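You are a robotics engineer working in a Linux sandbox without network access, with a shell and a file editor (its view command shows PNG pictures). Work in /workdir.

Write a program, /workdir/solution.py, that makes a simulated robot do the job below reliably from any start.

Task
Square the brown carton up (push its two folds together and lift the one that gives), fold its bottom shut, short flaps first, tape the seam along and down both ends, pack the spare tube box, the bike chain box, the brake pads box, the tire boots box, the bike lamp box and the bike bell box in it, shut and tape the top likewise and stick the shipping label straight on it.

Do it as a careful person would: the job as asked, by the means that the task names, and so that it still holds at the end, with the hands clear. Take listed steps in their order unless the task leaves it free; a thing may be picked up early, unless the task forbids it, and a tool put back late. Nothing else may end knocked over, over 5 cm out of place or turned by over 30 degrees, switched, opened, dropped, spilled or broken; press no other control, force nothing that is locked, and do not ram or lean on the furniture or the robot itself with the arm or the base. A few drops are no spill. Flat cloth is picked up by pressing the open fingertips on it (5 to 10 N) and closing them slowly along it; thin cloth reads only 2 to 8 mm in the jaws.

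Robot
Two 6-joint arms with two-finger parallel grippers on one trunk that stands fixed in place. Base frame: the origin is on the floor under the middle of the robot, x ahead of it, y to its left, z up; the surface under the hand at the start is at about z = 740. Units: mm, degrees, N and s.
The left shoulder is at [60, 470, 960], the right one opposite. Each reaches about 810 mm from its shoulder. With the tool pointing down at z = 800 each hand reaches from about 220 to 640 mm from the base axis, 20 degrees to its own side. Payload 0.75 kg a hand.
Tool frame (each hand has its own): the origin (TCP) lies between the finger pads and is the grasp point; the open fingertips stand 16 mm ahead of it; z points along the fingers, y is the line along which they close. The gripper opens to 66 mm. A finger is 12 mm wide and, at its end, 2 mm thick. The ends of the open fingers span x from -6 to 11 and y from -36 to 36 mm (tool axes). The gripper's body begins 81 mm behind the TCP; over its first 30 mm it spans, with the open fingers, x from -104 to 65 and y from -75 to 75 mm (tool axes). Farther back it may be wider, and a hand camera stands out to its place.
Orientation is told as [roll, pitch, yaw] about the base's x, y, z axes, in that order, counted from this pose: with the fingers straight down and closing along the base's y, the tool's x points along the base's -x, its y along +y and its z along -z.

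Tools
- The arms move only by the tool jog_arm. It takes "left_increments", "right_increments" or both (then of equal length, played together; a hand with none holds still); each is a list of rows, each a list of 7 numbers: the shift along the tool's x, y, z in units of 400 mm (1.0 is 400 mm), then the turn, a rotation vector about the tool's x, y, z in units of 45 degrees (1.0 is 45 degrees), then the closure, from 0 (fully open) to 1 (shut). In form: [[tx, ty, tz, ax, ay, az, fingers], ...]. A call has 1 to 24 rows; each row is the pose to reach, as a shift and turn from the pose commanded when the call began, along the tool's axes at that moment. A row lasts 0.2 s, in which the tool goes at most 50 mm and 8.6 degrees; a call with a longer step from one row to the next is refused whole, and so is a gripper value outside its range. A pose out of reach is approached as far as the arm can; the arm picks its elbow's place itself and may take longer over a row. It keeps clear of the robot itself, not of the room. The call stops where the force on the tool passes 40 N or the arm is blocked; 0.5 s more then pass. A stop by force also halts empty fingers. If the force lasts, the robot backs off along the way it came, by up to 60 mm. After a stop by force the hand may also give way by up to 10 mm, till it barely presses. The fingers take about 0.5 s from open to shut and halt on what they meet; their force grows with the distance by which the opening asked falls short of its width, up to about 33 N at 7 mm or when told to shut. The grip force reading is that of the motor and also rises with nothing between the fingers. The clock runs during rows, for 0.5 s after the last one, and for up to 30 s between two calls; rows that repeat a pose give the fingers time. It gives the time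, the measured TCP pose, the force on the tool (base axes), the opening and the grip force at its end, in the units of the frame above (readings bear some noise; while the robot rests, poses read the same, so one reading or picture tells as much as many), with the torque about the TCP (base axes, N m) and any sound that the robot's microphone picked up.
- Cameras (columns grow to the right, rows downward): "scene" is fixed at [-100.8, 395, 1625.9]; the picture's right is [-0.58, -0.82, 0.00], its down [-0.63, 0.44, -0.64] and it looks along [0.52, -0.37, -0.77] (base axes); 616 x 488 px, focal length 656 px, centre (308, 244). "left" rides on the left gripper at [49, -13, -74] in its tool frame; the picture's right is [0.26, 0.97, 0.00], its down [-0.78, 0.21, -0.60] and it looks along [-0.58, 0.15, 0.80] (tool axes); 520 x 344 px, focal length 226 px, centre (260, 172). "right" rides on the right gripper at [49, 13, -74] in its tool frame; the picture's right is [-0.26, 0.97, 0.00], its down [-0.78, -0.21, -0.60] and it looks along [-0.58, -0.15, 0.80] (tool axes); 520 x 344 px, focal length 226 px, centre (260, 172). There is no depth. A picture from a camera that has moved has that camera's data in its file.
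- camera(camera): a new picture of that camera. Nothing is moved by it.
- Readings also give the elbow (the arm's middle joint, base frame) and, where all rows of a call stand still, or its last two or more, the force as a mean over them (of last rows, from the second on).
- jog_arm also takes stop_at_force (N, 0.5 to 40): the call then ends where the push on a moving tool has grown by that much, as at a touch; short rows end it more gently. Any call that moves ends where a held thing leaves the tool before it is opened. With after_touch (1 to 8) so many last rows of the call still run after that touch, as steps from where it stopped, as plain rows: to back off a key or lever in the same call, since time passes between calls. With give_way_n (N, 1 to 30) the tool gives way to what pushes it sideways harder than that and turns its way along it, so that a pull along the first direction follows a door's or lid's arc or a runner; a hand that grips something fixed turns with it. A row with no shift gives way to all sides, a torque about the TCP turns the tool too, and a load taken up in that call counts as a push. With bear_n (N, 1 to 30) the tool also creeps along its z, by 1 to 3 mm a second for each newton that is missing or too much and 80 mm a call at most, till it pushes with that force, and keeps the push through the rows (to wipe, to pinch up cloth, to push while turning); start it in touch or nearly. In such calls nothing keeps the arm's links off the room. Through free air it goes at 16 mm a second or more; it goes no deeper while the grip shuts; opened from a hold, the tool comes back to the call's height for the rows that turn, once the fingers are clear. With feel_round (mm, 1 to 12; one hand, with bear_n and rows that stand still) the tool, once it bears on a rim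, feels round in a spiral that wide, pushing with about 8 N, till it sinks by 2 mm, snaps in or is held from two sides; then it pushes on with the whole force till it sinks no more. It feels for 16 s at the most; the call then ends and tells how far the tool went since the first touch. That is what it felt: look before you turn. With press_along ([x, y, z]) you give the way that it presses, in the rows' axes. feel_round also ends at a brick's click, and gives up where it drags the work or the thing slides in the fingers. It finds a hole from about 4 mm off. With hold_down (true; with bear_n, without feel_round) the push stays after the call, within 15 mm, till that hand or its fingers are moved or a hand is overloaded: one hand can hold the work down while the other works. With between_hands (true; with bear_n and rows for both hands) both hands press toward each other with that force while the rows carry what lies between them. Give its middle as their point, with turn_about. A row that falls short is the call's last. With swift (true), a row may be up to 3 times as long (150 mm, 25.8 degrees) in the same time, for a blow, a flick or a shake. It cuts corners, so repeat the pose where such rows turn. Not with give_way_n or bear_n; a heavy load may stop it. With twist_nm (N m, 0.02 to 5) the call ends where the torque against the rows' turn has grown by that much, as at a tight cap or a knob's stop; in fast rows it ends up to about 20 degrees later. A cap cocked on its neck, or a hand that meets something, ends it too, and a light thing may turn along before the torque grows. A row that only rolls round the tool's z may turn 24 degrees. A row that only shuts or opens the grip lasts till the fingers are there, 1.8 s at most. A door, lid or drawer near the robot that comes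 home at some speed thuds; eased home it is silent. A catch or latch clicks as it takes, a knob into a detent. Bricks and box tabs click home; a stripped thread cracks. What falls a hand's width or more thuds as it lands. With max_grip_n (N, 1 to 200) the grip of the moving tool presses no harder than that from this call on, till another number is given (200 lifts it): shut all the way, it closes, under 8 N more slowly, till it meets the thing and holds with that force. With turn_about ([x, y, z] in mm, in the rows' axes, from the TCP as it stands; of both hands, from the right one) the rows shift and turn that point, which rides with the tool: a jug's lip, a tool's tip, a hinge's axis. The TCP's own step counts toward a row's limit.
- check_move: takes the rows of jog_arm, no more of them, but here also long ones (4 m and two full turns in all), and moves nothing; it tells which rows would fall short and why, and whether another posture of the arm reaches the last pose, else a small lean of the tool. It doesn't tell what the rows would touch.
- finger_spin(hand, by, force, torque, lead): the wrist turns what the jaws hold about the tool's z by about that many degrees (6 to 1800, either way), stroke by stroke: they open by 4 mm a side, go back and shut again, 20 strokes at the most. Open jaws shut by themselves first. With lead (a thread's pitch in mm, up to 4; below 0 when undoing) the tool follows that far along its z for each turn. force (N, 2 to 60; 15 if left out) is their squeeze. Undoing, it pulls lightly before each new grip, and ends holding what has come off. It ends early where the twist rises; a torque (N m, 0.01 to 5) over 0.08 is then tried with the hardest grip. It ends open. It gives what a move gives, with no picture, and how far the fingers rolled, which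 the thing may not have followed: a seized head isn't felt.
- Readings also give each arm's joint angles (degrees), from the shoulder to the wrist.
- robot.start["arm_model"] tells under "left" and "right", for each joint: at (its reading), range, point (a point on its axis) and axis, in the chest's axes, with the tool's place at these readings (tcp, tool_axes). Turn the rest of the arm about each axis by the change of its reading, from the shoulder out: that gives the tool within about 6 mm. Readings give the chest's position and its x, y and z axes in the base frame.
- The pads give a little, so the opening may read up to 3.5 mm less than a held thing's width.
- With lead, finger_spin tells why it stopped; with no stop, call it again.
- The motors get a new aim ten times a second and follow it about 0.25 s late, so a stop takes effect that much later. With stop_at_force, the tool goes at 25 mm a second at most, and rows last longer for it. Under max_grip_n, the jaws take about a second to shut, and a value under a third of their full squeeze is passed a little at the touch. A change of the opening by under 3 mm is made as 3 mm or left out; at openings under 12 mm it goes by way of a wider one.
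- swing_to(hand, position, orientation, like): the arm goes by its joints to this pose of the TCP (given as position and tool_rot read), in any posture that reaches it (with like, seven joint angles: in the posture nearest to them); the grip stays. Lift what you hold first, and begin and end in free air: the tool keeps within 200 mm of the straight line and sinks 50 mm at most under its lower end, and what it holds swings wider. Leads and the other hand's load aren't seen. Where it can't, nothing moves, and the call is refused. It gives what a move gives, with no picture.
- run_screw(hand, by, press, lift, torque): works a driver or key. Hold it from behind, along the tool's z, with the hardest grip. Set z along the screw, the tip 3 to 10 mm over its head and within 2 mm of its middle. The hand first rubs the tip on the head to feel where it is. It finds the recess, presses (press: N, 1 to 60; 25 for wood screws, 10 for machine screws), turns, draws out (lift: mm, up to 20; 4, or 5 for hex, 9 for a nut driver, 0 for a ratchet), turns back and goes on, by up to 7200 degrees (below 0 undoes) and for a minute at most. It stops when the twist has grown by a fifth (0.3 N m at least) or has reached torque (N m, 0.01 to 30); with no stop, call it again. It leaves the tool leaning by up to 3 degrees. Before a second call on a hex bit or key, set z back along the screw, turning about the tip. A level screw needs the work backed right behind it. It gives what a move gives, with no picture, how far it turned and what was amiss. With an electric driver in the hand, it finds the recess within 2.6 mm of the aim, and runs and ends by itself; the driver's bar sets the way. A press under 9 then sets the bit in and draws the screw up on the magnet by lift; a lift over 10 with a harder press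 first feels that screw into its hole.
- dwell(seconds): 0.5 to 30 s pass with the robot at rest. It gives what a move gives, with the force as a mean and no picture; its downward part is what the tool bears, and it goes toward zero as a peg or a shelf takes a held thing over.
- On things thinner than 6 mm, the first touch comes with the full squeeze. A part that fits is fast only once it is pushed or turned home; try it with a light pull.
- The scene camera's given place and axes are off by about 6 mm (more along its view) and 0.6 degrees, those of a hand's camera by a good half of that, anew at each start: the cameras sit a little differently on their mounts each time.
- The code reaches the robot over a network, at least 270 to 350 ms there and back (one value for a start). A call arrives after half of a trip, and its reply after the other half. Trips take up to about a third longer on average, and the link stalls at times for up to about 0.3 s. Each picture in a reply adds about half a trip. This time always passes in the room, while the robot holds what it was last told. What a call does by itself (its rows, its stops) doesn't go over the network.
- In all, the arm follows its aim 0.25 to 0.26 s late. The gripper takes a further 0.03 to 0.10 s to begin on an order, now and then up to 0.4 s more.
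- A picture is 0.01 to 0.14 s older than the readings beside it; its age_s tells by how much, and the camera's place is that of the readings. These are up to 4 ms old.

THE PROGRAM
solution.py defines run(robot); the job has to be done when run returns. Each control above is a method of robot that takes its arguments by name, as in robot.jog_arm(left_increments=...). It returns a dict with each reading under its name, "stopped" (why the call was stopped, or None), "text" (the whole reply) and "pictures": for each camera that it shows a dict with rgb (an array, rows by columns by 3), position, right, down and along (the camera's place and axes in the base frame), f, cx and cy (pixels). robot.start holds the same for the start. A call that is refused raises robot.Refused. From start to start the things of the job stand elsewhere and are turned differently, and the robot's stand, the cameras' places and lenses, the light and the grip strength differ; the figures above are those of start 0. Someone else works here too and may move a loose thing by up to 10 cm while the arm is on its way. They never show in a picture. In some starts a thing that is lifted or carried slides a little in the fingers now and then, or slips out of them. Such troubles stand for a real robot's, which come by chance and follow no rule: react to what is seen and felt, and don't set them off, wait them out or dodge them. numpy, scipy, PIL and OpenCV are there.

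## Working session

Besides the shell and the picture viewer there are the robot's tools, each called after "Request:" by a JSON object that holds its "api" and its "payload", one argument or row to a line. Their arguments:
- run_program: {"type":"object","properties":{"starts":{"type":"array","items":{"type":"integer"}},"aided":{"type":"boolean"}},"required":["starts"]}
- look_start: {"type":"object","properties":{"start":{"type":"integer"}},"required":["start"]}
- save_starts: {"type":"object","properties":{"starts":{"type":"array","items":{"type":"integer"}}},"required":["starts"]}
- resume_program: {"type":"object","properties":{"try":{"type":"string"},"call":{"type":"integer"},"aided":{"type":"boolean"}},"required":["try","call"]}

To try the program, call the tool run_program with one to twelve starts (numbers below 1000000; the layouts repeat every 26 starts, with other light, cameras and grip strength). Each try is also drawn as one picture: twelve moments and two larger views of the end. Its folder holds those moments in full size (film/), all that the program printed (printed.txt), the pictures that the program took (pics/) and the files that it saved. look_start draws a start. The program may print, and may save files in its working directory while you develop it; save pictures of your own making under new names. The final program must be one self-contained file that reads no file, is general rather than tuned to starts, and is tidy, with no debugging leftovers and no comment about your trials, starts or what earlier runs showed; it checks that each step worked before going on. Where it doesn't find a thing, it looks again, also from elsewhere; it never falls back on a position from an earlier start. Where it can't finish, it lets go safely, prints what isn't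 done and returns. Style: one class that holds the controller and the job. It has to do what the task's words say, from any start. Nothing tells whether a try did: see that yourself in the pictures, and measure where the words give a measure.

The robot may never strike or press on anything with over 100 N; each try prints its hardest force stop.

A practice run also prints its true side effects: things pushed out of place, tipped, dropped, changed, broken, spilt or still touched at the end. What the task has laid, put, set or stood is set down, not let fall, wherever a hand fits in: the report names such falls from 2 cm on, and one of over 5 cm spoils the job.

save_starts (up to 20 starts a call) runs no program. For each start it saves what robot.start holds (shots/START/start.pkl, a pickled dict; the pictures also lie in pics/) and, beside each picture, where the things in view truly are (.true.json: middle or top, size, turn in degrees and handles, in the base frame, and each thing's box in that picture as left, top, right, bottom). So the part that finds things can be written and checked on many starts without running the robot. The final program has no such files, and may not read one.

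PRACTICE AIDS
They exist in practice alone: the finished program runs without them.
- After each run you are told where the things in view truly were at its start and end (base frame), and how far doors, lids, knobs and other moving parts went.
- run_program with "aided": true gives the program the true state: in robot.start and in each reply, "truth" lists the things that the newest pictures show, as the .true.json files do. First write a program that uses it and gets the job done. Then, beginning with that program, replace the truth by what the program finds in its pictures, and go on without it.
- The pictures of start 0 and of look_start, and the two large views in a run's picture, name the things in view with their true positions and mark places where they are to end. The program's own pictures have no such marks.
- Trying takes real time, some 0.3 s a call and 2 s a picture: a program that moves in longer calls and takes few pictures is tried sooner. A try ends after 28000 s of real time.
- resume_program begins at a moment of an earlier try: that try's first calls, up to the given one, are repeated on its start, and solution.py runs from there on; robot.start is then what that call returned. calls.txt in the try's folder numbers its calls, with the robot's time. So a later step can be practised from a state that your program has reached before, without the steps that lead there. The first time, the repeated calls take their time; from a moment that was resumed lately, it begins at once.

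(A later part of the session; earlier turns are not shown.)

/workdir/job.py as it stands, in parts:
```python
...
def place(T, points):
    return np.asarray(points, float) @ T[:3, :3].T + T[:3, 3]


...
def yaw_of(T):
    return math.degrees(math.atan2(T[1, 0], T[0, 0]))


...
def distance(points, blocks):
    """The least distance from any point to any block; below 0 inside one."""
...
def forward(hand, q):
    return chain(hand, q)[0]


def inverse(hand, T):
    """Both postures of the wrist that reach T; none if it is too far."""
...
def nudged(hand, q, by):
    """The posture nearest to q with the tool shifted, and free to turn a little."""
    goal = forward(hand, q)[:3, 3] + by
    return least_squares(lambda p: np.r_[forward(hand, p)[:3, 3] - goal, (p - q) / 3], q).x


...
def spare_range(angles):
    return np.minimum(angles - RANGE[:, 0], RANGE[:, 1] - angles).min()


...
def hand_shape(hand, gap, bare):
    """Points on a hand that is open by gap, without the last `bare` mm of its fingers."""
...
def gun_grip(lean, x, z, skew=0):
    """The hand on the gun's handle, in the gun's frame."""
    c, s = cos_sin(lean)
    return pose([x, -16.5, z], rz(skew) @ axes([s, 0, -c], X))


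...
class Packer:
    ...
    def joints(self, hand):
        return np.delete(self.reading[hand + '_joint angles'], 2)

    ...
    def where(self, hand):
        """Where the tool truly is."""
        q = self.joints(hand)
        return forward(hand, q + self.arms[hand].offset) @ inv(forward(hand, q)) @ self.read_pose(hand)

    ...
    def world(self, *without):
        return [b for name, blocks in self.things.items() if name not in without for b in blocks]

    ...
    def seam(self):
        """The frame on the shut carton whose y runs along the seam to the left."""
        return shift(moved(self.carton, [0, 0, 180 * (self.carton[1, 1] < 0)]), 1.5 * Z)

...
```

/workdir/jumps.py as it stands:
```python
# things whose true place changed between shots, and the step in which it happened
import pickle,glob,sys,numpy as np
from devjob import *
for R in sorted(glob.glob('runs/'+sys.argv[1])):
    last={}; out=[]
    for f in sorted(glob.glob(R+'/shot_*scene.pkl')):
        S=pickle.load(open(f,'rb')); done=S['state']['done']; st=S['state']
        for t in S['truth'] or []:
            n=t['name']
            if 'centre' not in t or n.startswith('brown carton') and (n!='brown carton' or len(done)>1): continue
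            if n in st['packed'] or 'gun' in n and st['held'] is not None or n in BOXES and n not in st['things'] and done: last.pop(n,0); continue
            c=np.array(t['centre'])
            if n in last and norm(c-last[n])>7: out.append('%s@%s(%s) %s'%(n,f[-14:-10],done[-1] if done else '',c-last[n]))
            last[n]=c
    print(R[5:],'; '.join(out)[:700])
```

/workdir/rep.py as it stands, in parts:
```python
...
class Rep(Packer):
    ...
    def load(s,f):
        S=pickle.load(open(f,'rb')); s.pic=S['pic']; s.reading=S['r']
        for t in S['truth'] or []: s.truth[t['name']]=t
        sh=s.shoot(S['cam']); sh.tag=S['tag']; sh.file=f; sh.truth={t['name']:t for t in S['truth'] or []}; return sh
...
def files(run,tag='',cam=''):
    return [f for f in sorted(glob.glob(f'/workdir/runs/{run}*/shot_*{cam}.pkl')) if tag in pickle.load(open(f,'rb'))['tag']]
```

```bash
cd /workdir && for R in $(ls -dv runs/074_*); do echo "$(basename $R) $(sed -n '/== square/,/SAVED square/p' $R/log.txt | grep -E '^  carton|opened' | tail -2 | cut -c1-75 | tr '\n' ' ')";  sed -n '/== square/,/SAVED square/p' $R/log.txt | grep -E '^#[0-9]+ move' | sed -n '10,13p' | cut -c1-120; done | head -60
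```

```text
074_start0   carton [386.4 -91.6 740. ] from expected [-1.6 -3.4] -0.2   opened 93.0 kbf=0 ktf=0 kw=87 fbf=0 ftf=0 lbf=0 ltf=0 lw=92 rbf=0 rtf=0 r 
#121 move l[388 -4 860]e[-2 0 -4]F[0 1 -7] r[384 -210 904]e[0 1 1]F[-6 -4 4]
#122 move l[388 -19 880]e[-1 -1 -3]F[2 -2 -6] r[384 -198 904]e[-1 2 1]F[-6 -4 4]
#123 move l[393 -28 894]e[3 6 -8]F[-2 6 -7] r[391 -193 903]e[6 -5 2]F[-6 -9 5]
#125 move l[391 5 848]e[1 2 -1]F[1 -1 2] r[387 -184 903]e[2 1 1]F[-5 -2 3]
074_start3   carton [460.1 -72.7 740. ] from expected [ 1.6 -7.7] 0.0   opened 89.8 kbf=0 ktf=0 kw=90 fbf=0 ftf=0 lbf=0 ltf=0 lw=89 rbf=0 rtf=0 r 
#122 move l[453 18 860]e[-3 0 -3]F[0 1 -7] r[462 -185 904]e[0 2 1]F[-7 -3 3]
#123 move l[454 5 879]e[-2 0 -5]F[0 2 -6] r[461 -173 903]e[-1 3 1]F[-8 -5 3]
#124 move l[460 -5 896]e[3 6 -6]F[-3 5 -7] r[467 -171 903]e[5 -6 2]F[-8 -9 4]
#126 move l[456 27 848]e[0 1 -1]F[2 -2 4] r[463 -162 903]e[2 1 1]F[-9 -3 2]
074_start4   carton [445.1 -55.8 740. ] from expected [ 0.5 -0.1] -0.2   opened 90.6 kbf=0 ktf=0 kw=89 fbf=0 ftf=0 lbf=0 ltf=0 lw=90 rbf=0 rtf=0 r 
#122 move l[450 24 858]e[-4 -3 -5]F[2 0 -8] r[430 -176 905]e[0 2 2]F[-7 -5 3]
#123 move l[448 12 879]e[-5 -2 -5]F[1 0 -8] r[431 -164 904]e[-1 2 1]F[-6 -5 3]
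#124 move l[456 7 891]e[5 9 -11]F[1 4 -8] r[438 -160 904]e[5 -5 2]F[-8 -10 5]
#126 move l[456 36 849]e[0 1 0]F[2 0 2] r[436 -151 904]e[3 1 2]F[-1 -2 4]
074_start5   carton [ 403.7 -106.2  740. ] from expected [ -4.  -56.8] -0.1   opened 85.5 kbf=0 ktf=0 kw=95 fbf=0 ftf=0 lbf=0 ltf=0 lw=84 rbf=0 rtf=0 r 
#196 move l[407 39 859]e[3 5 -5]F[1 3 -8] r[418 -176 901]e[4 -5 -1]F[-8 -7 2]
#197 move l[411 28 880]e[7 7 -3]F[1 5 -5] r[418 -168 899]e[5 -7 -3]F[-7 -8 1]
#198 move l[419 20 894]e[13 15 -8]F[2 10 -6] r[423 -165 897]e[10 -16 -5]F[-8 -14 2]
#200 move l[403 44 848]e[0 2 -2]F[1 1 4] r[414 -147 900]e[1 0 -1]F[-6 -3 2]
074_start6   carton [411.7 -62.1 740. ] from expected [ -6.  -31.4] 0.4   opened 83.0 kbf=0 ktf=0 kw=97 lbf=0 ltf=0 lw=82 rbf=0 rtf=0 rw=82 
#122 move l[425 51 860]e[-5 -1 -3]F[1 1 -7] r[400 -150 903]e[0 1 0]F[-6 -4 2]
#123 move l[426 38 881]e[-2 -1 -3]F[-1 2 -7] r[401 -140 903]e[0 1 0]F[-6 -5 2]
#124 move l[431 32 893]e[5 9 -9]F[3 6 -9] r[409 -135 903]e[6 -5 1]F[-7 -11 6]
#126 move l[432 61 851]e[0 1 2]F[2 0 4] r[405 -126 902]e[1 1 0]F[-5 -3 1]
074_start7   carton [476.8 -47.5 740. ] from expected [-0.1  1.2] 0.1   opened 90.2 kbf=0 ktf=0 kw=90 fbf=0 ftf=0 lbf=0 ltf=0 lw=89 rbf=0 rtf=0 r 
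#150 move l[482 33 859]e[-5 -2 -5]F[0 1 -8] r[462 -168 904]e[1 2 1]F[-6 -4 3]
#151 move l[482 19 879]e[-4 -2 -5]F[0 2 -6] r[463 -157 904]e[0 2 1]F[-7 -4 3]
#152 move l[487 13 892]e[4 8 -10]F[0 6 -6] r[469 -153 903]e[5 -5 2]F[-7 -9 5]
#154 move l[489 42 849]e[1 0 0]F[2 0 3] r[467 -144 903]e[2 1 1]F[-7 -3 2]
074_start8   carton [409.2 -71.4 740. ] from expected [  1.4 -35.5] 0.6   opened 82.5 kbf=0 ktf=0 kw=98 ftf=0 lbf=0 ltf=0 lw=81 rbf=0 rtf=0 rw=81 
#124 move l[402 48 861]e[-1 1 -2]F[2 2 -7] r[415 -157 904]e[0 2 1]F[-6 -5 3]
#125 move l[403 34 881]e[-1 0 -3]F[1 1 -6] r[413 -145 904]e[0 2 2]F[-7 -4 4]
#126 move l[410 25 895]e[5 7 -7]F[-1 6 -7] r[419 -141 904]e[5 -6 2]F[-7 -9 5]
#128 move l[403 57 847]e[0 2 -2]F[0 0 2] r[414 -132 903]e[1 1 2]F[-6 -3 2]
074_start21   carton [397.5 -51.5 740. ] from expected [-1.6 -4.1] -0.1   opened 92.4 kbf=0 ktf=0 kw=88 fbf=0 ftf=0 lbf=0 ltf=0 lw=91 rbf=0 rtf=0 r 
#124 move l[403 36 861]e[-1 0 -3]F[1 1 -6] r[392 -168 904]e[0 2 1]F[-6 -6 3]
#125 move l[402 22 880]e[-1 0 -3]F[2 1 -7] r[392 -158 904]e[-1 1 1]F[-6 -5 3]
#126 move l[407 14 894]e[5 7 -8]F[1 5 -9] r[399 -152 903]e[5 -4 2]F[-8 -10 6]
#128 move l[405 45 848]e[1 1 -1]F[1 -2 2] r[395 -144 904]e[1 1 2]F[-8 -3 4]
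```

```bash
cd /workdir && sed -n '/== tape1/,$p' runs/074_start4/log.txt | grep -v -E ' bend | swing |set_grip|fit locate' | cut -c1-150 | head -110
```

```text
== tape1
  at 411,-98,50 = 9
  true red tape gun off [1.3 1.2] 0.5 z 769.0 tilt 0
#295 take_gun r[513 -362 755]e[0 -1 -1]F[-6 -1 5]g21.9
   fit look_at_gun<take_gun held 0.64 [-2.7  0.4  1.5  0.5  0.6]
   fit carton_stays<confirm_carton stays 0.82 [  0.1  -1.2 118. ]
#304 press_top l[344 -44 937]e[2 -2 12]F[0 -2 11]
#305 press_top l[344 -43 925]e[2 -2 -1]F[4 -7 22]
#306 roll roller[-1 -150 -23]g21.9 T0.36
   fit look_at_gun<tape held 0.50 [-2.4  0.9  1.5 -0.1  0.4]
#308 roll roller[0 -131 -30]g21.9 T0.17
#309 roll roller[4 -114 -30]g23.7 T0.98 rip
#310 roll roller[4 -111 2]g23.6 T0.84 rip
#311 roll roller[6 -109 16]g23.6 T0.16
#312 roll roller[-1 -112 15]g22.1 T0.13
   fit look_at_gun<tape held 0.49 [-0.9  1.4  2.7  0.1  2.7]
#314 roll roller[-4 -120 7]g22.1 T0.13 rip
#315 roll roller[-1 -19 7]g22.1 T0.24 snap
#316 roll roller[-1 -19 7]g21.9 T0.45
#317 tape l[343 -40 937]e[1 2 -3]F[1 -2 -5]
#318 tape l[265 22 984]e[1 0 -1]F[4 -11 1]
#321 press_top l[421 -39 926]e[0 0 2]F[2 -1 3]
#322 press_top l[422 -39 923]e[1 0 -1]F[-1 2 19]
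#323 roll roller[-1 31 3]g22.1 T0.13
#324 roll roller[-6 74 -4]g21.9 T0.26
#325 roll roller[-10 117 -15]g21.9 T0.43
#326 roll roller[-10 126 -16]g21.9 T0.42
#327 roll roller[-1 118 12]g21.9 T0.34
#328 roll roller[0 124 13]g21.9 T0.49
#329 roll roller[-1 134 8]g21.9 T0.46
#330 roll roller[0 136 -5]g21.9 T0.27
#331 roll roller[6 94 -1]g21.9 T0.32
#332 roll roller[6 93 -11]g22.1 T0.38
#333 roll roller[3 89 -9]g21.9 T0.43
#334 roll roller[3 106 -8]g21.9 T0.23
#335 roll roller[3 105 -8]g21.9 T0.21
#336 roll roller[3 105 -7]g21.9 T0.24
#337 roll roller[4 103 -7]g21.9 T0.21
#338 roll roller[4 106 -8]g21.9 T0.20
#339 roll roller[4 106 -7]g21.9 T0.17
#340 roll roller[-1 161 59]g21.9 T0.39
#341 tape l[422 -38 970]e[1 0 -4]F[1 -1 -5]
TROUBLE 341 the tape has not run off the roll all the way ['seal', 'tape']
  see 342 trouble kbf=90 ktf=2 fbf=90 off [0.5 0.1 0.7 0.8] 0.4 gun [-13.7   1.3  19.4] -31.8
#343 retreat l[422 -38 970]e[1 1 -4]F[2 -2 -6] roller[-2 163 59]g21.9 T0.40
#352 put_gun_back r[512 -361 755]e[0 -1 0]F[-6 -2 4]g55.9
   fit match_card<match_carton card 0.78 [-0.7  0.6 -0.   0.8  0.   0.  -2.9  2.6]
  carton [410.7 -98.  921. ] from expected [-0.8  0.1] 0.1
  true kbf=90 ktf=2 kw=90 fbf=90 ftf=0 lbf=99 ltf=0 lw=89 rbf=98 rw=89 off [ 1.4 -0.   0.7  0.8] 0.4 | seen skew 0.8 [100.  100.   87.1  92.6]
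  at 410,-98,50 = 9
  true red tape gun off [1.7 2.2] 0.6 z 769.0 tilt 0
#369 take_gun r[514 -364 755]e[0 -1 -1]F[-8 -3 4]g21.9
   fit look_at_gun<take_gun held 0.64 [-1.6  0.9  2.4 -0.1  0.7]
   fit carton_stays<confirm_carton stays 0.78 [  0.5  -0.7 114. ]
#379 press_top l[341 -41 928]e[0 0 2]F[1 -1 4]
#380 press_top l[341 -42 925]e[0 -1 0]F[-1 0 19]
#381 roll roller[-2 -151 -24]g21.9 T0.29
   fit look_at_gun<tape held 0.54 [-5.3  1.2  2.5 -1.8  0.5]
#383 roll roller[4 -146 -43]g21.9 T0.18
TROUBLE 383 a move was cut short (stopped in row 4 (right hand): the force on the tool passed its limit at 40 N (the readings are from after the stop)
  see 384 trouble kbf=90 ktf=1 fbf=90 off [ 0.5 -1.1  0.4  0.8] 0.3 gun [-0.9  4.5 -0.4] 1.0
#385 retreat l[344 -46 938]e[3 -5 13]F[1 -2 -5] roller[5 -149 -38]g21.9 T0.28
#395 put_gun_back r[518 -357 766]e[6 3 11]F[-5 -1 4]g55.9
   fit match_card<match_carton card 0.78 [-0.3  0.2  0.   0.6  0.   0.  -1.4  2.5]
  carton [410.3 -98.1 921. ] from expected [-0.4 -0.1] -0.1
  true kbf=90 ktf=1 kw=90 fbf=90 ftf=1 lbf=99 ltf=0 lw=89 rbf=98 rw=89 off [ 1.  -1.   0.7  0.8] 0.3 | seen skew 0.6 [100.  100.   88.6  92.5]
  at 410,-98,50 = 10
  true red tape gun off [0.8 2.2] 0.6 z 769.0 tilt 0
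#412 take_gun r[526 -361 767]e[6 2 11]F[-5 -2 2]g21.8
   fit look_at_gun<take_gun held 0.57 [-15.4   0.7   7.1   5.    0.4]
FAILED 415 RuntimeError('the tape gun does not sit well in the fingers') ['attempt:1959', 'seal:1911', 'take_gun:1707', 'look_at_gun:1085']
  see 416 failed fbf=90 ftf=1 off [ 0.7 -1.2  1.   0.8] 0.4 gun [ -2.9   1.4 -13.5] 3.1
```

```bash
cd /workdir && cat tp.sh; ./tp.sh '074_*' | cut -c1-420 | head -40
```

```text
#!/bin/bash
# compact view of all tape passes of a run
for R in $(ls -dv runs/$1); do echo "$(basename $R)"; grep -E '^#[0-9]+ roll|TROUBLE|== tape' $R/log.txt | sed -E 's/^#[0-9]+ roll roller\[(-?[0-9]+) (-?[0-9]+) (-?[0-9]+)\]g([0-9.]+) T([0-9.]+)/\2,\3 g\4/; s/ g2([0-9]\.[0-9])/g\1/; s/g1\.[789]//; s/,? rip/r/g; s/,? snap/S/g; s/^TROUBLE (.{30}).*/!\1\n/; s/^== (.*)/\n\1/' | tr '\n' ' ' | sed 's/  /\n/g'; echo; done
074_start0
 tape1 -151,-21 -129,-29 -119,-29g2.6r -115,1g2.9r -105,16 -105,14 -94,8r -24,9rrr -23,10r 21,10rr 64,8g2.2rr 101,5g2.6r 110,5g2.6r 119,11 125,14 136,8 135,-6 118,-7g2.2r 117,-20g2.2r 117,-33g2.2r 115,-29g2.6 115,-28g2.6 117,-29g2.6S 118,-29g2.6 120,-30g2.6 122,-29g2.6 162,59g2.2 !628 the tire boots box is not

tape2 -152,-25 -129,-30 -118,-29g2.6r -114,-1g2.9r -107,15r -105,13 -94,7r -26,8rrr -21,8r 26,9rr 64,7rr 99,4g2.2r 109,4g2.2r 118,12 123,13 136,8 136,-6 120,-8g2.2r 118,-20g2.6r 118,-35g2.6r 116,-32g2.6 116,-30g2.6S 118,-31g2.6 120,-31g2.6 121,-31g2.6 123,-30g2.6 161,57g2.2 !890 the label is out of reach
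 !897 the label is out of reach
 
074_start3
 tape1 -151,-24g2.0 -131,-30g2.0 -114,-30g3.2r -113,0g3.2r -111,15g3.0 -113,15g2.1 -124,-8g2.5rr -87,-6g7.7 -87,-6g7.7 !308 the tape gun is not in the
-153,-26g2.0 -130,-30g2.0 -116,-30g3.4r -115,-1g3.2r -112,17g2.9 -105,17g2.0 -95,9g2.0rr -25,10g2.0rrr -23,10g2.0r 21,11g2.0r 62,6g2.7rr 100,3g2.9rr 111,3g2.9r 117,13g2.0 124,13g2.0 135,7g2.0 135,-7g2.0 114,-7g3.2r 113,-21g3.0 113,-26g3.2r 111,-23g3.2 112,-23g3.2 113,-24g3.2 114,-24g3.0 116,-24g3.0 117,-24g3.0 160,58g3.0S !621 the spare tube box is not

tape2 -152,-26g2.0 -130,-29g2.0 -113,-28g3.6r -113,1g3.4r -111,17g2.5r -106,15g2.0 -95,8g2.0r -25,10g2.0rrr -23,10g2.0 21,10g2.0rr 62,7g2.3r 99,3g2.9rr 109,3g2.9 116,13g2.0r 123,14g2.0 135,8g2.0 135,-7g2.0 116,-8g3.2r 116,-22g3.0 116,-30g3.0r 114,-28g3.0SrSr 115,-28g3.0 116,-28g3.0 117,-28g3.0S 118,-28g3.0 120,-28g3.0 161,57g3.0 !906 the label is not in the fi
!929 the label is out of reach
 
074_start4
 tape1 -150,-23 -131,-30 -114,-30g3.7r -111,2g3.6r -109,16g3.6 -112,15g2.1 -120,7g2.1r -19,7g2.1S -19,7 31,3g2.1 74,-4 117,-15 126,-16 118,12 124,13 134,8 136,-5 94,-1 93,-11g2.1 89,-9 106,-8 105,-8 105,-7 103,-7 106,-8 106,-7 161,59 !341 the tape has not run off t
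-151,-24 -146,-43 !383 a move was cut short (stop

074_start5
!291 the carton is not to be se

074_start6
!230 a flap does not stay folde
!288 the carton is not between
 
074_start7
 tape1 -151,-23g1.6 -131,-30g1.6 -112,-29g2.8r -110,2g2.6r -109,16g2.4 -113,14 -119,-12g2.2r -97,-11g5.8rr -97,-11g6.0 38,-11 81,-12 111,-12 118,-12 117,13 123,14 134,9 132,-7 87,-5 87,-18 87,0 106,4 105,4 103,5 103,4 104,4 106,4 161,59 !377 the tape has not run off t

074_start8
!235 the carton is not to be se
!248 a move was cut short (stop

074_start21
 tape1 !281 a move was cut short (stop
!294 the tape gun is out of rea
```

```bash
cd /workdir && sed -n '309,314p' runs/074_start4/calls.txt | cut -c1-200; cat > t26.py <<'E'
from rep import *
for run in sys.argv[1:]:
  for f in files(run,'look_at_gun<tape','right'):
    S=pickle.load(open(f,'rb')); s=Rep(); s.__dict__.update(S['state']); s.reading=S['r']; a=s.arms['right']
    top=s.seam(); est=place(inv(top)@s.where('right')@s.held,ROLLER)
    if est[2]<0: continue
    g=[t for t in S['truth'] if 'gun' in t['name']]
    G=s.where('right')@s.held
    print(f.split('/')[-2],f[-14:-10],'q',a.q,'err',s.joints('right')+a.offset-a.q,'play',a.play,'est',est,'F',top[:3,:3].T@s.reading['right_wrist_force'], g and top[:3,:3].T@(place(s.frame,g[0]['centre'])-G[:3,3]))
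E
python3 t26.py 074 073 | cut -c1-260 | head -30
```

```text
309 885.2 s jog_arm
310 887.7 s jog_arm
311 890.5 s jog_arm
312 895.5 s jog_arm
313 895.8 s camera
314 899.6 s jog_arm
074_start0 0318 q [ 16.7  21.3  61.1  33.7  72.  -32.6] err [-0.   0.3  0.2  0.1 -0.1  0. ] play [ 1.  -1.   1.  -1.  -1.  -0.1] est [   0.2 -104.8   14.4] F [ 15.6 -11.    1.9] [-1.9  0.6  0. ]
074_start0 0824 q [ 13.9  17.1  82.3  38.7  57.9 -43.6] err [ 0.1  0.5 -0.  -0.2 -0.   0.2] play [ 1. -1.  1. -1. -1.  1.] est [  -1.3 -105.    13.4] F [10.9 -7.3 -4.8] [-3.1  0.9 -0. ]
074_start3 0305 q [ 13.8  16.9  67.7  33.3  69.7 -31.6] err [-0.6  0.4 -0.3 -0.2 -0.2 -0.4] play [ 1. -1.  1. -1. -1.  1.] est [   0.1 -113.2   14.8] F [ 13.4 -10.6   1.3] [-0.9 -1.8 -1.3]
074_start3 0360 q [ 14.1  17.5  66.5  33.   70.8 -31.5] err [-0.1  0.1  0.3  0.4 -0.3  0.4] play [ 1. -1.  1. -1. -1.  1.] est [   1.2 -104.5   17. ] F [12.8 -9.   2.9] [-1.4 -1.3 -2.1]
074_start3 0846 q [ 13.8  13.8  86.7  36.6  54.8 -38.5] err [-0.   0.5  0.1  0.4 -0.2 -0.3] play [ 1. -1.  1. -1. -1.  1.] est [   1.3 -105.5   14.8] F [12.6 -7.7 -2.2] [-1.1 -0.2 -1.3]
074_start4 0313 q [ 16.4  23.2  58.4  33.9  72.5 -31.7] err [-0.4  0.5 -0.3 -0.1  0.1 -0.4] play [ 1.  -1.   1.  -1.  -1.  -0.5] est [  -0.6 -111.5   14.8] F [ 15.4 -11.7   3. ] [-0.6 -5.  -1.1]
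074_start7 0349 q [ 15.   24.3  56.5  30.6  73.  -27.8] err [-0.7  0.6 -0.4 -0.2  0.3 -0.1] play [ 1. -1.  1. -1. -1.  1.] est [  -1.9 -113.    14. ] F [ 15.2 -12.3   1.9] [-1.6  0.8  1.9]
073_start1 0360 q [ 13.5  13.9  71.8  33.   67.7 -31.7] err [ 0.   0.3  0.1 -0.  -0.2  0.1] play [ 1. -1.  1. -1. -1.  1.] est [   0.7 -110.2   15.2] F [ 11.9 -10.6   0.4] [0.2 0.7 0.1]
073_start1 0934 q [ 14.1  14.1  86.3  36.9  54.  -39. ] err [ 0.   0.5 -0.2 -0.5  0.1  0.4] play [ 1. -1.  1. -1. -1.  1.] est [  -1.2 -110.9   14.3] F [12.8 -8.1 -3.1] [-0.6 -0.1 -0.3]
073_start2 0302 q [ 14.9  14.6  73.9  39.   62.  -37.9] err [-0.   0.3  0.2 -0.3 -0.2  0.3] play [ 1. -1.  1. -1. -1.  1.] est [  -0.7 -110.7   14.5] F [11.7 -8.9 -0.7] [-1.8 -2.6 -1.3]
073_start2 0906 q [ 13.2  14.5  90.   48.3  48.7 -52. ] err [-0.2  0.6 -0.2 -0.1  0.2  0.2] play [ 1. -1.  1. -1. -1.  1.] est [  -0.8 -110.2   14.7] F [10.5 -9.1 -4.2] [-3.6 -1.4 -3.1]
073_start8 0298 q [ 15.7  18.9  66.8  36.4  66.3 -35.1] err [-0.3  0.5 -0.4 -0.2  0.   0.2] play [ 1. -1.  1. -1. -1.  1.] est [   0.2 -112.8   14.9] F [ 15.3 -10.3   0.3] [ 1.4 -4.  -3.7]
073_start8 0393 q [ 16.1  19.9  64.3  34.2  69.1 -32.8] err [-0.4  0.3  0.2  0.1 -0.3 -0.1] play [ 1. -1.  1. -1. -1.  1.] est [  -0.  -113.4   14.2] F [ 14.  -11.    0.9] [ 0.4 -2.8 -3. ]
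073_start8 0439 q [ 15.6  16.1  72.3  38.7  61.4 -37. ] err [-0.4  0.3 -0.2  0.  -0.1  0.3] play [ 1. -1.  1. -1. -1.  1.] est [   0.4 -113.5   16.6] F [ 8.  -6.7 -2.8] [-0.1 -2.9 -4.2]
```

```bash
cd /workdir && cat sh.py; ls runs/074_start4/ | grep -E 'shot_03[4-9]' | tr '\n' ' ' | head -c 900; W=520 C=3 python3 sh.py 074_start4 313r 342s 360l 361r 382r 384s
```

```text
# sh.py run n1 n2 ... : montage of those shots (nearest at or after n, optional camera letter)
from rep import *
ims=[]; run=sys.argv[1]; W=int(os.environ.get('W',400))
for a in sys.argv[2:]:
    if 'start' in a: run=a; continue
    cam={'l':'left','r':'right','s':'scene'}.get(a[-1],''); n=int(a.rstrip('lrs'))
    f=[f for f in sorted(glob.glob(f'/workdir/runs/{run}/shot_*{cam}.pkl')) if int(f.split('shot_')[1][:4])>=n][0]
    im=pickle.load(open(f,'rb'))['pic']['rgb'][:,:,::-1].copy()
    if f.endswith('scene.pkl') and os.environ.get('CROP','1')=='1': im=im[60:400,60:570].copy()
    cv2.putText(im,f.split('shot_')[1][:6],(5,22),0,.7,(255,255,0),2); ims.append(im)
mont(ims,int(os.environ.get('C',3)),W)
shot_0342_scene.pkl shot_0358_left.pkl shot_0359_right.pkl shot_0360_scene.pkl shot_0363_right.pkl shot_0364_scene.pkl shot_0372_right.pkl shot_0376_scene.pkl shot_0382_right.pkl shot_0384_scene.pkl 
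```

View /workdir/v/a.png

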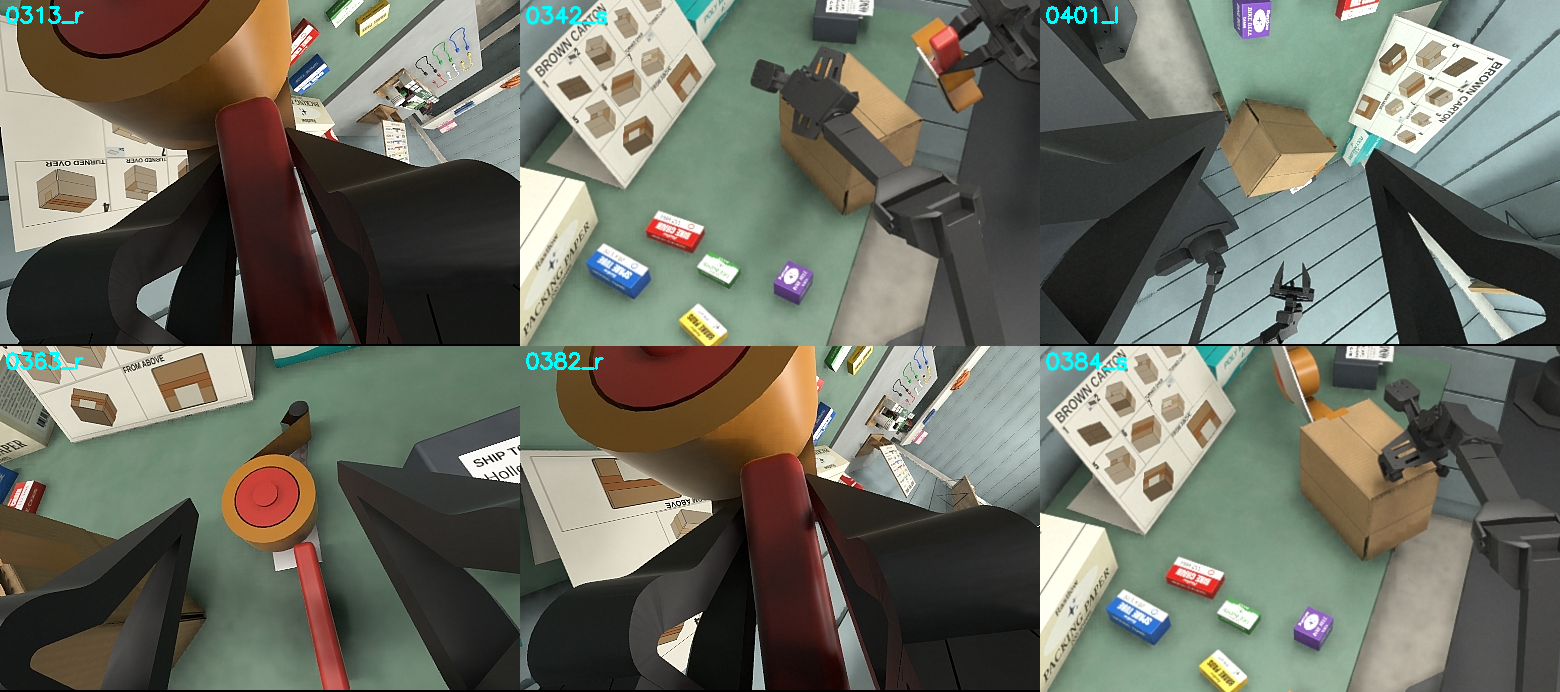

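```bash
cd /workdir && sed -n '/== tape1/,$p' runs/074_start21/log.txt | grep -v -E ' swing |set_grip|fit locate' | cut -c1-150 | head -40; echo; sed -n '/== square/,/plans push/p' runs/074_start5/log.txt | grep -v -E ' bend | swing |set_grip|fit locate|opened|stays' | cut -c1-150 | head -40
```

```text
== tape1
  at 401,-101,50 = 15
#269 bend r[437 -448 988]e[0 0 -1]F[0 1 3]
#270 bend r[411 -374 930]e[0 -1 -2]F[1 0 2]
  true red tape gun off [-1.6  0.2] -0.2 z 769.0 tilt 0
#274 bend r[410 -372 928]e[-1 1 -4]F[-1 -2 4]g55.6
#275 bend r[404 -376 815]e[0 -2 -1]F[-5 -3 2]g55.6
#276 bend r[415 -372 753]e[-2 0 -2]F[-5 0 5]g55.6
#277 bend r[415 -372 753]e[-2 0 -2]F[-5 -1 6]g55.6
#278 take_gun r[416 -372 753]e[-2 0 -2]F[-5 0 3]g22.0
#279 bend roller[-106 -316 -99]g21.7 T0.52
#280 bend roller[-105 -315 -98]g21.7 T0.21
#281 bend roller[-100 -320 -3]g0.0 T0.25
TROUBLE 281 a move was cut short (stopped in row 8 (right hand): the held thing left the tool; the commanded pose is now the measured one) ['seal', 't
  see 282 trouble fbf=53 ftf=1 off [-1.   0.7 -0.3  0.8] 0.7 gun [ -44.    -9.5 -125. ] -9.5
#283 retreat l[302 376 1090]e[-2 1 0]F[2 1 3] roller[-99 -319 4]g0.0 T0.27
#284 put_gun_back r[416 -370 885]e[1 1 5]F[4 3 -3]g56.3
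#285 bend r[322 -471 1018]e[-2 -2 2]F[0 0 -6]g56.3
#286 bend r[303 -375 1092]e[-1 0 3]F[1 1 -4]g56.3
   fit match_card<match_carton card 0.76 [ 0.1 -0.  -0.  -0.7  0.   0.   0.2 -0.1]
  carton [ 401.1 -101.9  921. ] from expected [ 0.  -0.1] 0.1
  true kbf=53 fbf=53 ftf=1 lbf=97 rbf=98 rtf=0 rw=88 off [-0.9  0.4 -0.5  0.8] 0.8 | seen skew -0.7 [100.  100.   54.7  55.7]
  at 401,-101,50 = 15
#291 bend r[438 -450 989]e[1 -2 1]F[2 1 3]
#292 bend r[412 -372 932]e[0 1 0]F[1 2 2]
  true red tape gun off [-1.5  0.9] -0.3 z 769.0 tilt 0
TROUBLE 294 the tape gun is out of reach ['seal', 'take_gun', 'plan_gun']
  see 295 trouble fbf=53 ftf=1 rbf=98 rtf=0 rw=88 off [-1.1  0.8 -0.4  0.8] 0.7
#296 retreat l[302 376 1090]e[-2 1 0]F[3 0 3] r[411 -371 932]e[0 2 0]F[2 2 2]
#297 bend r[316 -456 1028]e[-1 0 2]F[1 0 -5]
#298 bend r[303 -376 1092]e[-1 -1 2]F[-1 -1 -6]
   fit match_card<match_carton card 0.76 [-0.1  0.1 -0.1 -0.6  0.   0.  -0.7  0.1]
  carton [ 401.  -101.8  921. ] from expected [-0.1  0.1] -0.0
  true kbf=53 fbf=53 ftf=1 lbf=97 rbf=98 rtf=0 rw=88 off [-0.8  0.3 -0.4  0.8] 0.8 | seen skew -0.6 [100.  100.   54.   55.8]
  at 400,-101,50 = -20
FAILED 301 RuntimeError('the tape gun is out of reach') ['attempt:1959', 'seal:1911', 'take_gun:1693', 'plan_gun:1685']
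  see 302 failed kbf=53 fbf=53 ftf=1 lbf=97 rbf=98 rtf=0 rw=88 off [-0.8  0.3 -0.4  0.8] 0.8

== square
  plans make_room<square_up {'left': ((-20, 10, 1), 20), 'right': ((-40, 10, -1), 20)}
#83 make_room l[321 108 749]e[-2 0 -1]F[1 -1 3] r[399 -42 754]e[-2 0 3]F[-6 -6 8]
#84 make_room l[321 108 748]e[-1 0 -2]F[0 1 13] r[400 -41 753]e[-1 1 3]F[-2 -2 19]
#85 make_room l[399 80 748]e[-1 0 -2]F[-9 8 9] r[405 -90 753]e[5 0 3]F[9 10 5]
#86 make_room l[399 80 749]e[-1 0 -1]F[-1 1 0] r[404 -91 753]e[4 -1 3]F[5 6 -4]
#87 make_room l[401 81 789]e[1 1 -1]F[1 0 -6] r[402 -93 788]e[2 -3 -2]F[0 -1 -5]
  carton [402.3  19.2 740. ] from expected [ 2.3 -0.8] 3.8
  true brown carton off [-0.7  0.3] -0.4 z 742.0 tilt 0
  plans make_room<square_up {'left': ((20, 10, 1), 20), 'right': ((0, 10, -1), 20)}
#103 make_room l[397 78 751]e[-2 -1 0]F[1 -1 4] r[409 -89 754]e[0 1 3]F[-3 -3 8]
#104 make_room l[396 79 748]e[-2 0 -2]F[0 1 10] r[410 -89 753]e[0 2 3]F[-6 -5 15]
#105 make_room l[396 79 748]e[-4 -1 -2]F[-8 2 10] r[406 -90 753]e[5 0 3]F[11 4 4]
#106 make_room l[398 80 749]e[-2 0 -1]F[-6 7 2] r[404 -90 754]e[4 0 3]F[3 1 -2]
#107 make_room l[401 80 789]e[1 0 -2]F[3 -3 -6] r[400 -90 790]e[0 0 0]F[1 0 -7]
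  carton [402.   19.5 740. ] from expected [ 2.  -0.5] 3.7
  true brown carton off [-0.3 -0. ] -0.3 z 742.0 tilt 0
  plans make_room<square_up {'left': ((20, 10, 1), 20), 'right': ((0, 10, -1), 20)}
#123 make_room l[397 79 751]e[-1 0 0]F[1 -1 2] r[408 -88 753]e[-1 2 3]F[-1 -1 8]
#124 make_room l[397 79 748]e[-1 0 -2]F[-1 0 10] r[409 -88 753]e[-1 2 3]F[-3 -3 17]
#125 make_room l[397 79 748]e[-3 -1 -2]F[-9 5 10] r[406 -89 753]e[6 0 3]F[8 4 4]
#126 make_room l[397 79 749]e[-3 -1 -2]F[-6 5 1] r[405 -89 753]e[5 0 3]F[5 6 -2]
#127 make_room l[399 81 788]e[-1 1 -2]F[0 -1 -6] r[400 -91 788]e[0 0 -3]F[0 1 -6]
  carton [402.5  20.5 740. ] from expected [2.5 0.5] 3.6
  true brown carton off [-0.8  0. ] -0.2 z 742.0 tilt 0
  plans make_room<square_up {'left': ((20, 10, 1), 20), 'right': ((0, 10, -1), 20)}
#143 make_room l[398 81 749]e[-1 1 -1]F[-1 1 2] r[408 -89 753]e[-2 0 3]F[-5 -7 10]
#144 make_room l[398 82 748]e[-1 1 -2]F[1 -1 12] r[409 -89 753]e[-1 1 3]F[0 -2 20]
#145 make_room l[399 81 748]e[-1 1 -2]F[-11 8 12] r[406 -91 753]e[5 -1 3]F[12 6 5]
#146 make_room l[400 80 749]e[0 0 -2]F[-2 3 3] r[405 -91 754]e[5 -1 3]F[3 2 -2]
#147 make_room l[400 81 788]e[0 1 -2]F[0 -1 -6] r[399 -90 789]e[-1 0 -1]F[0 1 -6]
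  carton [403.9  20.4 740. ] from expected [3.9 0.4] 2.9
  true brown carton off [-0.2  0.1] -0.5 z 742.0 tilt 0
  carton [404.2  20.6 740. ] from expected [0.3 0.1] -0.1
  true brown carton off [-0.5 -0. ] -0.5 z 742.0 tilt 0
  plans push_folds<square_up {'left': (0, 20), 'right': (0, 20)}
```

```bash
cd /workdir && cat > t27.py <<'E'
from rep import *
S=pickle.load(open(glob.glob('runs/074_start21/shot_0295*')[0],'rb')); s=Rep(); s.__dict__.update(S['state']); s.reading=S['r']
print(s.gun[:3,3],yaw_of(s.gun),s.gun_home[:3,3],yaw_of(s.gun_home), s.arms['right'].offset)
blocks=s.world('gun','table','drop')
for skew in range(-15,16,3):
  for q in inverse('right', s.gun @ gun_grip(40, GRIP_X, GRIP_Z, skew)):
    P=[nudged('right', q, by * Z - back * s.gun[:3, 0]) for by, back in ((170, 10), (60, 15))] + [q]
    print(skew,q,'%.1f'%min(distance(place(forward('right', p), hand_shape('right', 56, 0)), blocks) for p in P),'%.1f'%spare_range(np.array(P) - s.arms['right'].offset))
E
python3 t27.py | head -30; python3 jumps.py '074_*' | cut -c1-200 | grep -v -i 'flap\|wall' | head -40
```

```text
[ 414.8 -359.1  769. ] -4.7283504839572705 [ 440.5 -350.9  769. ] 10.181598424556038 [-1.5 -0.4  0.5  4.  -0.5 -3.8]
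-15 [  36.2   23.6  144.1 -109.5   34.4  -18.3] -6.0 22.7
-15 [ 36.2  23.6 144.1  70.5 -34.4 161.7] -6.0 9.5
-12 [  35.2   23.3  145.2 -114.9   33.9  -16.4] -6.9 21.1
-12 [ 35.2  23.3 145.2  65.1 -33.9 163.6] -6.9 7.6
-9 [  34.2   23.   146.2 -120.5   33.6  -14.5] -7.7 19.7
-9 [ 34.2  23.  146.2  59.5 -33.6 165.5] -7.7 5.7
-6 [  33.    22.8  147.2 -126.1   33.4  -12.6] -8.4 18.4
-6 [ 33.   22.8 147.2  53.9 -33.4 167.4] -8.4 3.8
-3 [  31.7   22.6  148.1 -131.9   33.2  -10.8] -9.0 17.3
-3 [ 31.7  22.6 148.1  48.1 -33.2 169.2] -9.0 2.0
0 [  30.3   22.4  148.9 -137.7   33.2   -9.1] -8.4 16.3
0 [ 30.3  22.4 148.9  42.3 -33.2 170.9] -8.4 0.3
3 [  28.7   22.3  149.6 -143.5   33.2   -7.5] -7.6 15.4
3 [ 28.7  22.3 149.6  36.5 -33.2 172.5] -7.6 -1.3
6 [  27.1   22.2  150.2 -149.3   33.3   -6. ] -8.6 14.7
6 [ 27.1  22.2 150.2  30.7 -33.3 174. ] -8.6 -2.8
9 [  25.4   22.1  150.8 -155.1   33.4   -4.7] -9.1 14.1
9 [ 25.4  22.1 150.8  24.9 -33.4 175.3] -9.1 -4.1
12 [  23.6   22.   151.2 -160.9   33.5   -3.5] -9.1 9.8
12 [ 23.6  22.  151.2  19.1 -33.5 176.5] -9.1 -5.3
15 [  21.8   21.9  151.5 -166.6   33.6   -2.4] -8.6 4.1
15 [ 21.8  21.9 151.5  13.4 -33.6 177.6] -8.6 -6.4
074_start0 brown carton@0096(survey) [-26. -13.   0.]; brown carton@0139(survey) [ -3. -74.   0.]; tire boots box@0629(lamp) [37. 65.  0.]
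074_start21 brown carton@0098(survey) [ -2. -13.   0.]; brown carton@0142(survey) [ -5. -75.   0.]
074_start3 brown carton@0096(survey) [  5. -51.   0.]; brown carton@0140(survey) [  4. -78.   0.]; spare tube box@0622(pads) [ 12. -72.   0.]; shipping label@0906(tape2) [-230.  395.  115.]; shipping 
074_start4 brown carton@0096(survey) [-34. -29.   0.]; brown carton@0140(survey) [ -7. -71.   0.]
074_start5 brown carton@0096(survey) [ 51. -36.   0.]; brown carton@0214(survey) [  -4. -127.    0.]
074_start6 brown carton@0096(survey) [58.  3.  0.]; brown carton@0140(survey) [ -17. -101.    0.]
074_start7 brown carton@0104(survey) [  2. -57.   0.]; brown carton@0168(survey) [ -9. -69.   0.]
074_start8 brown carton@0098(survey) [ 13. -68.   0.]; brown carton@0142(survey) [   4. -104.    0.]
```

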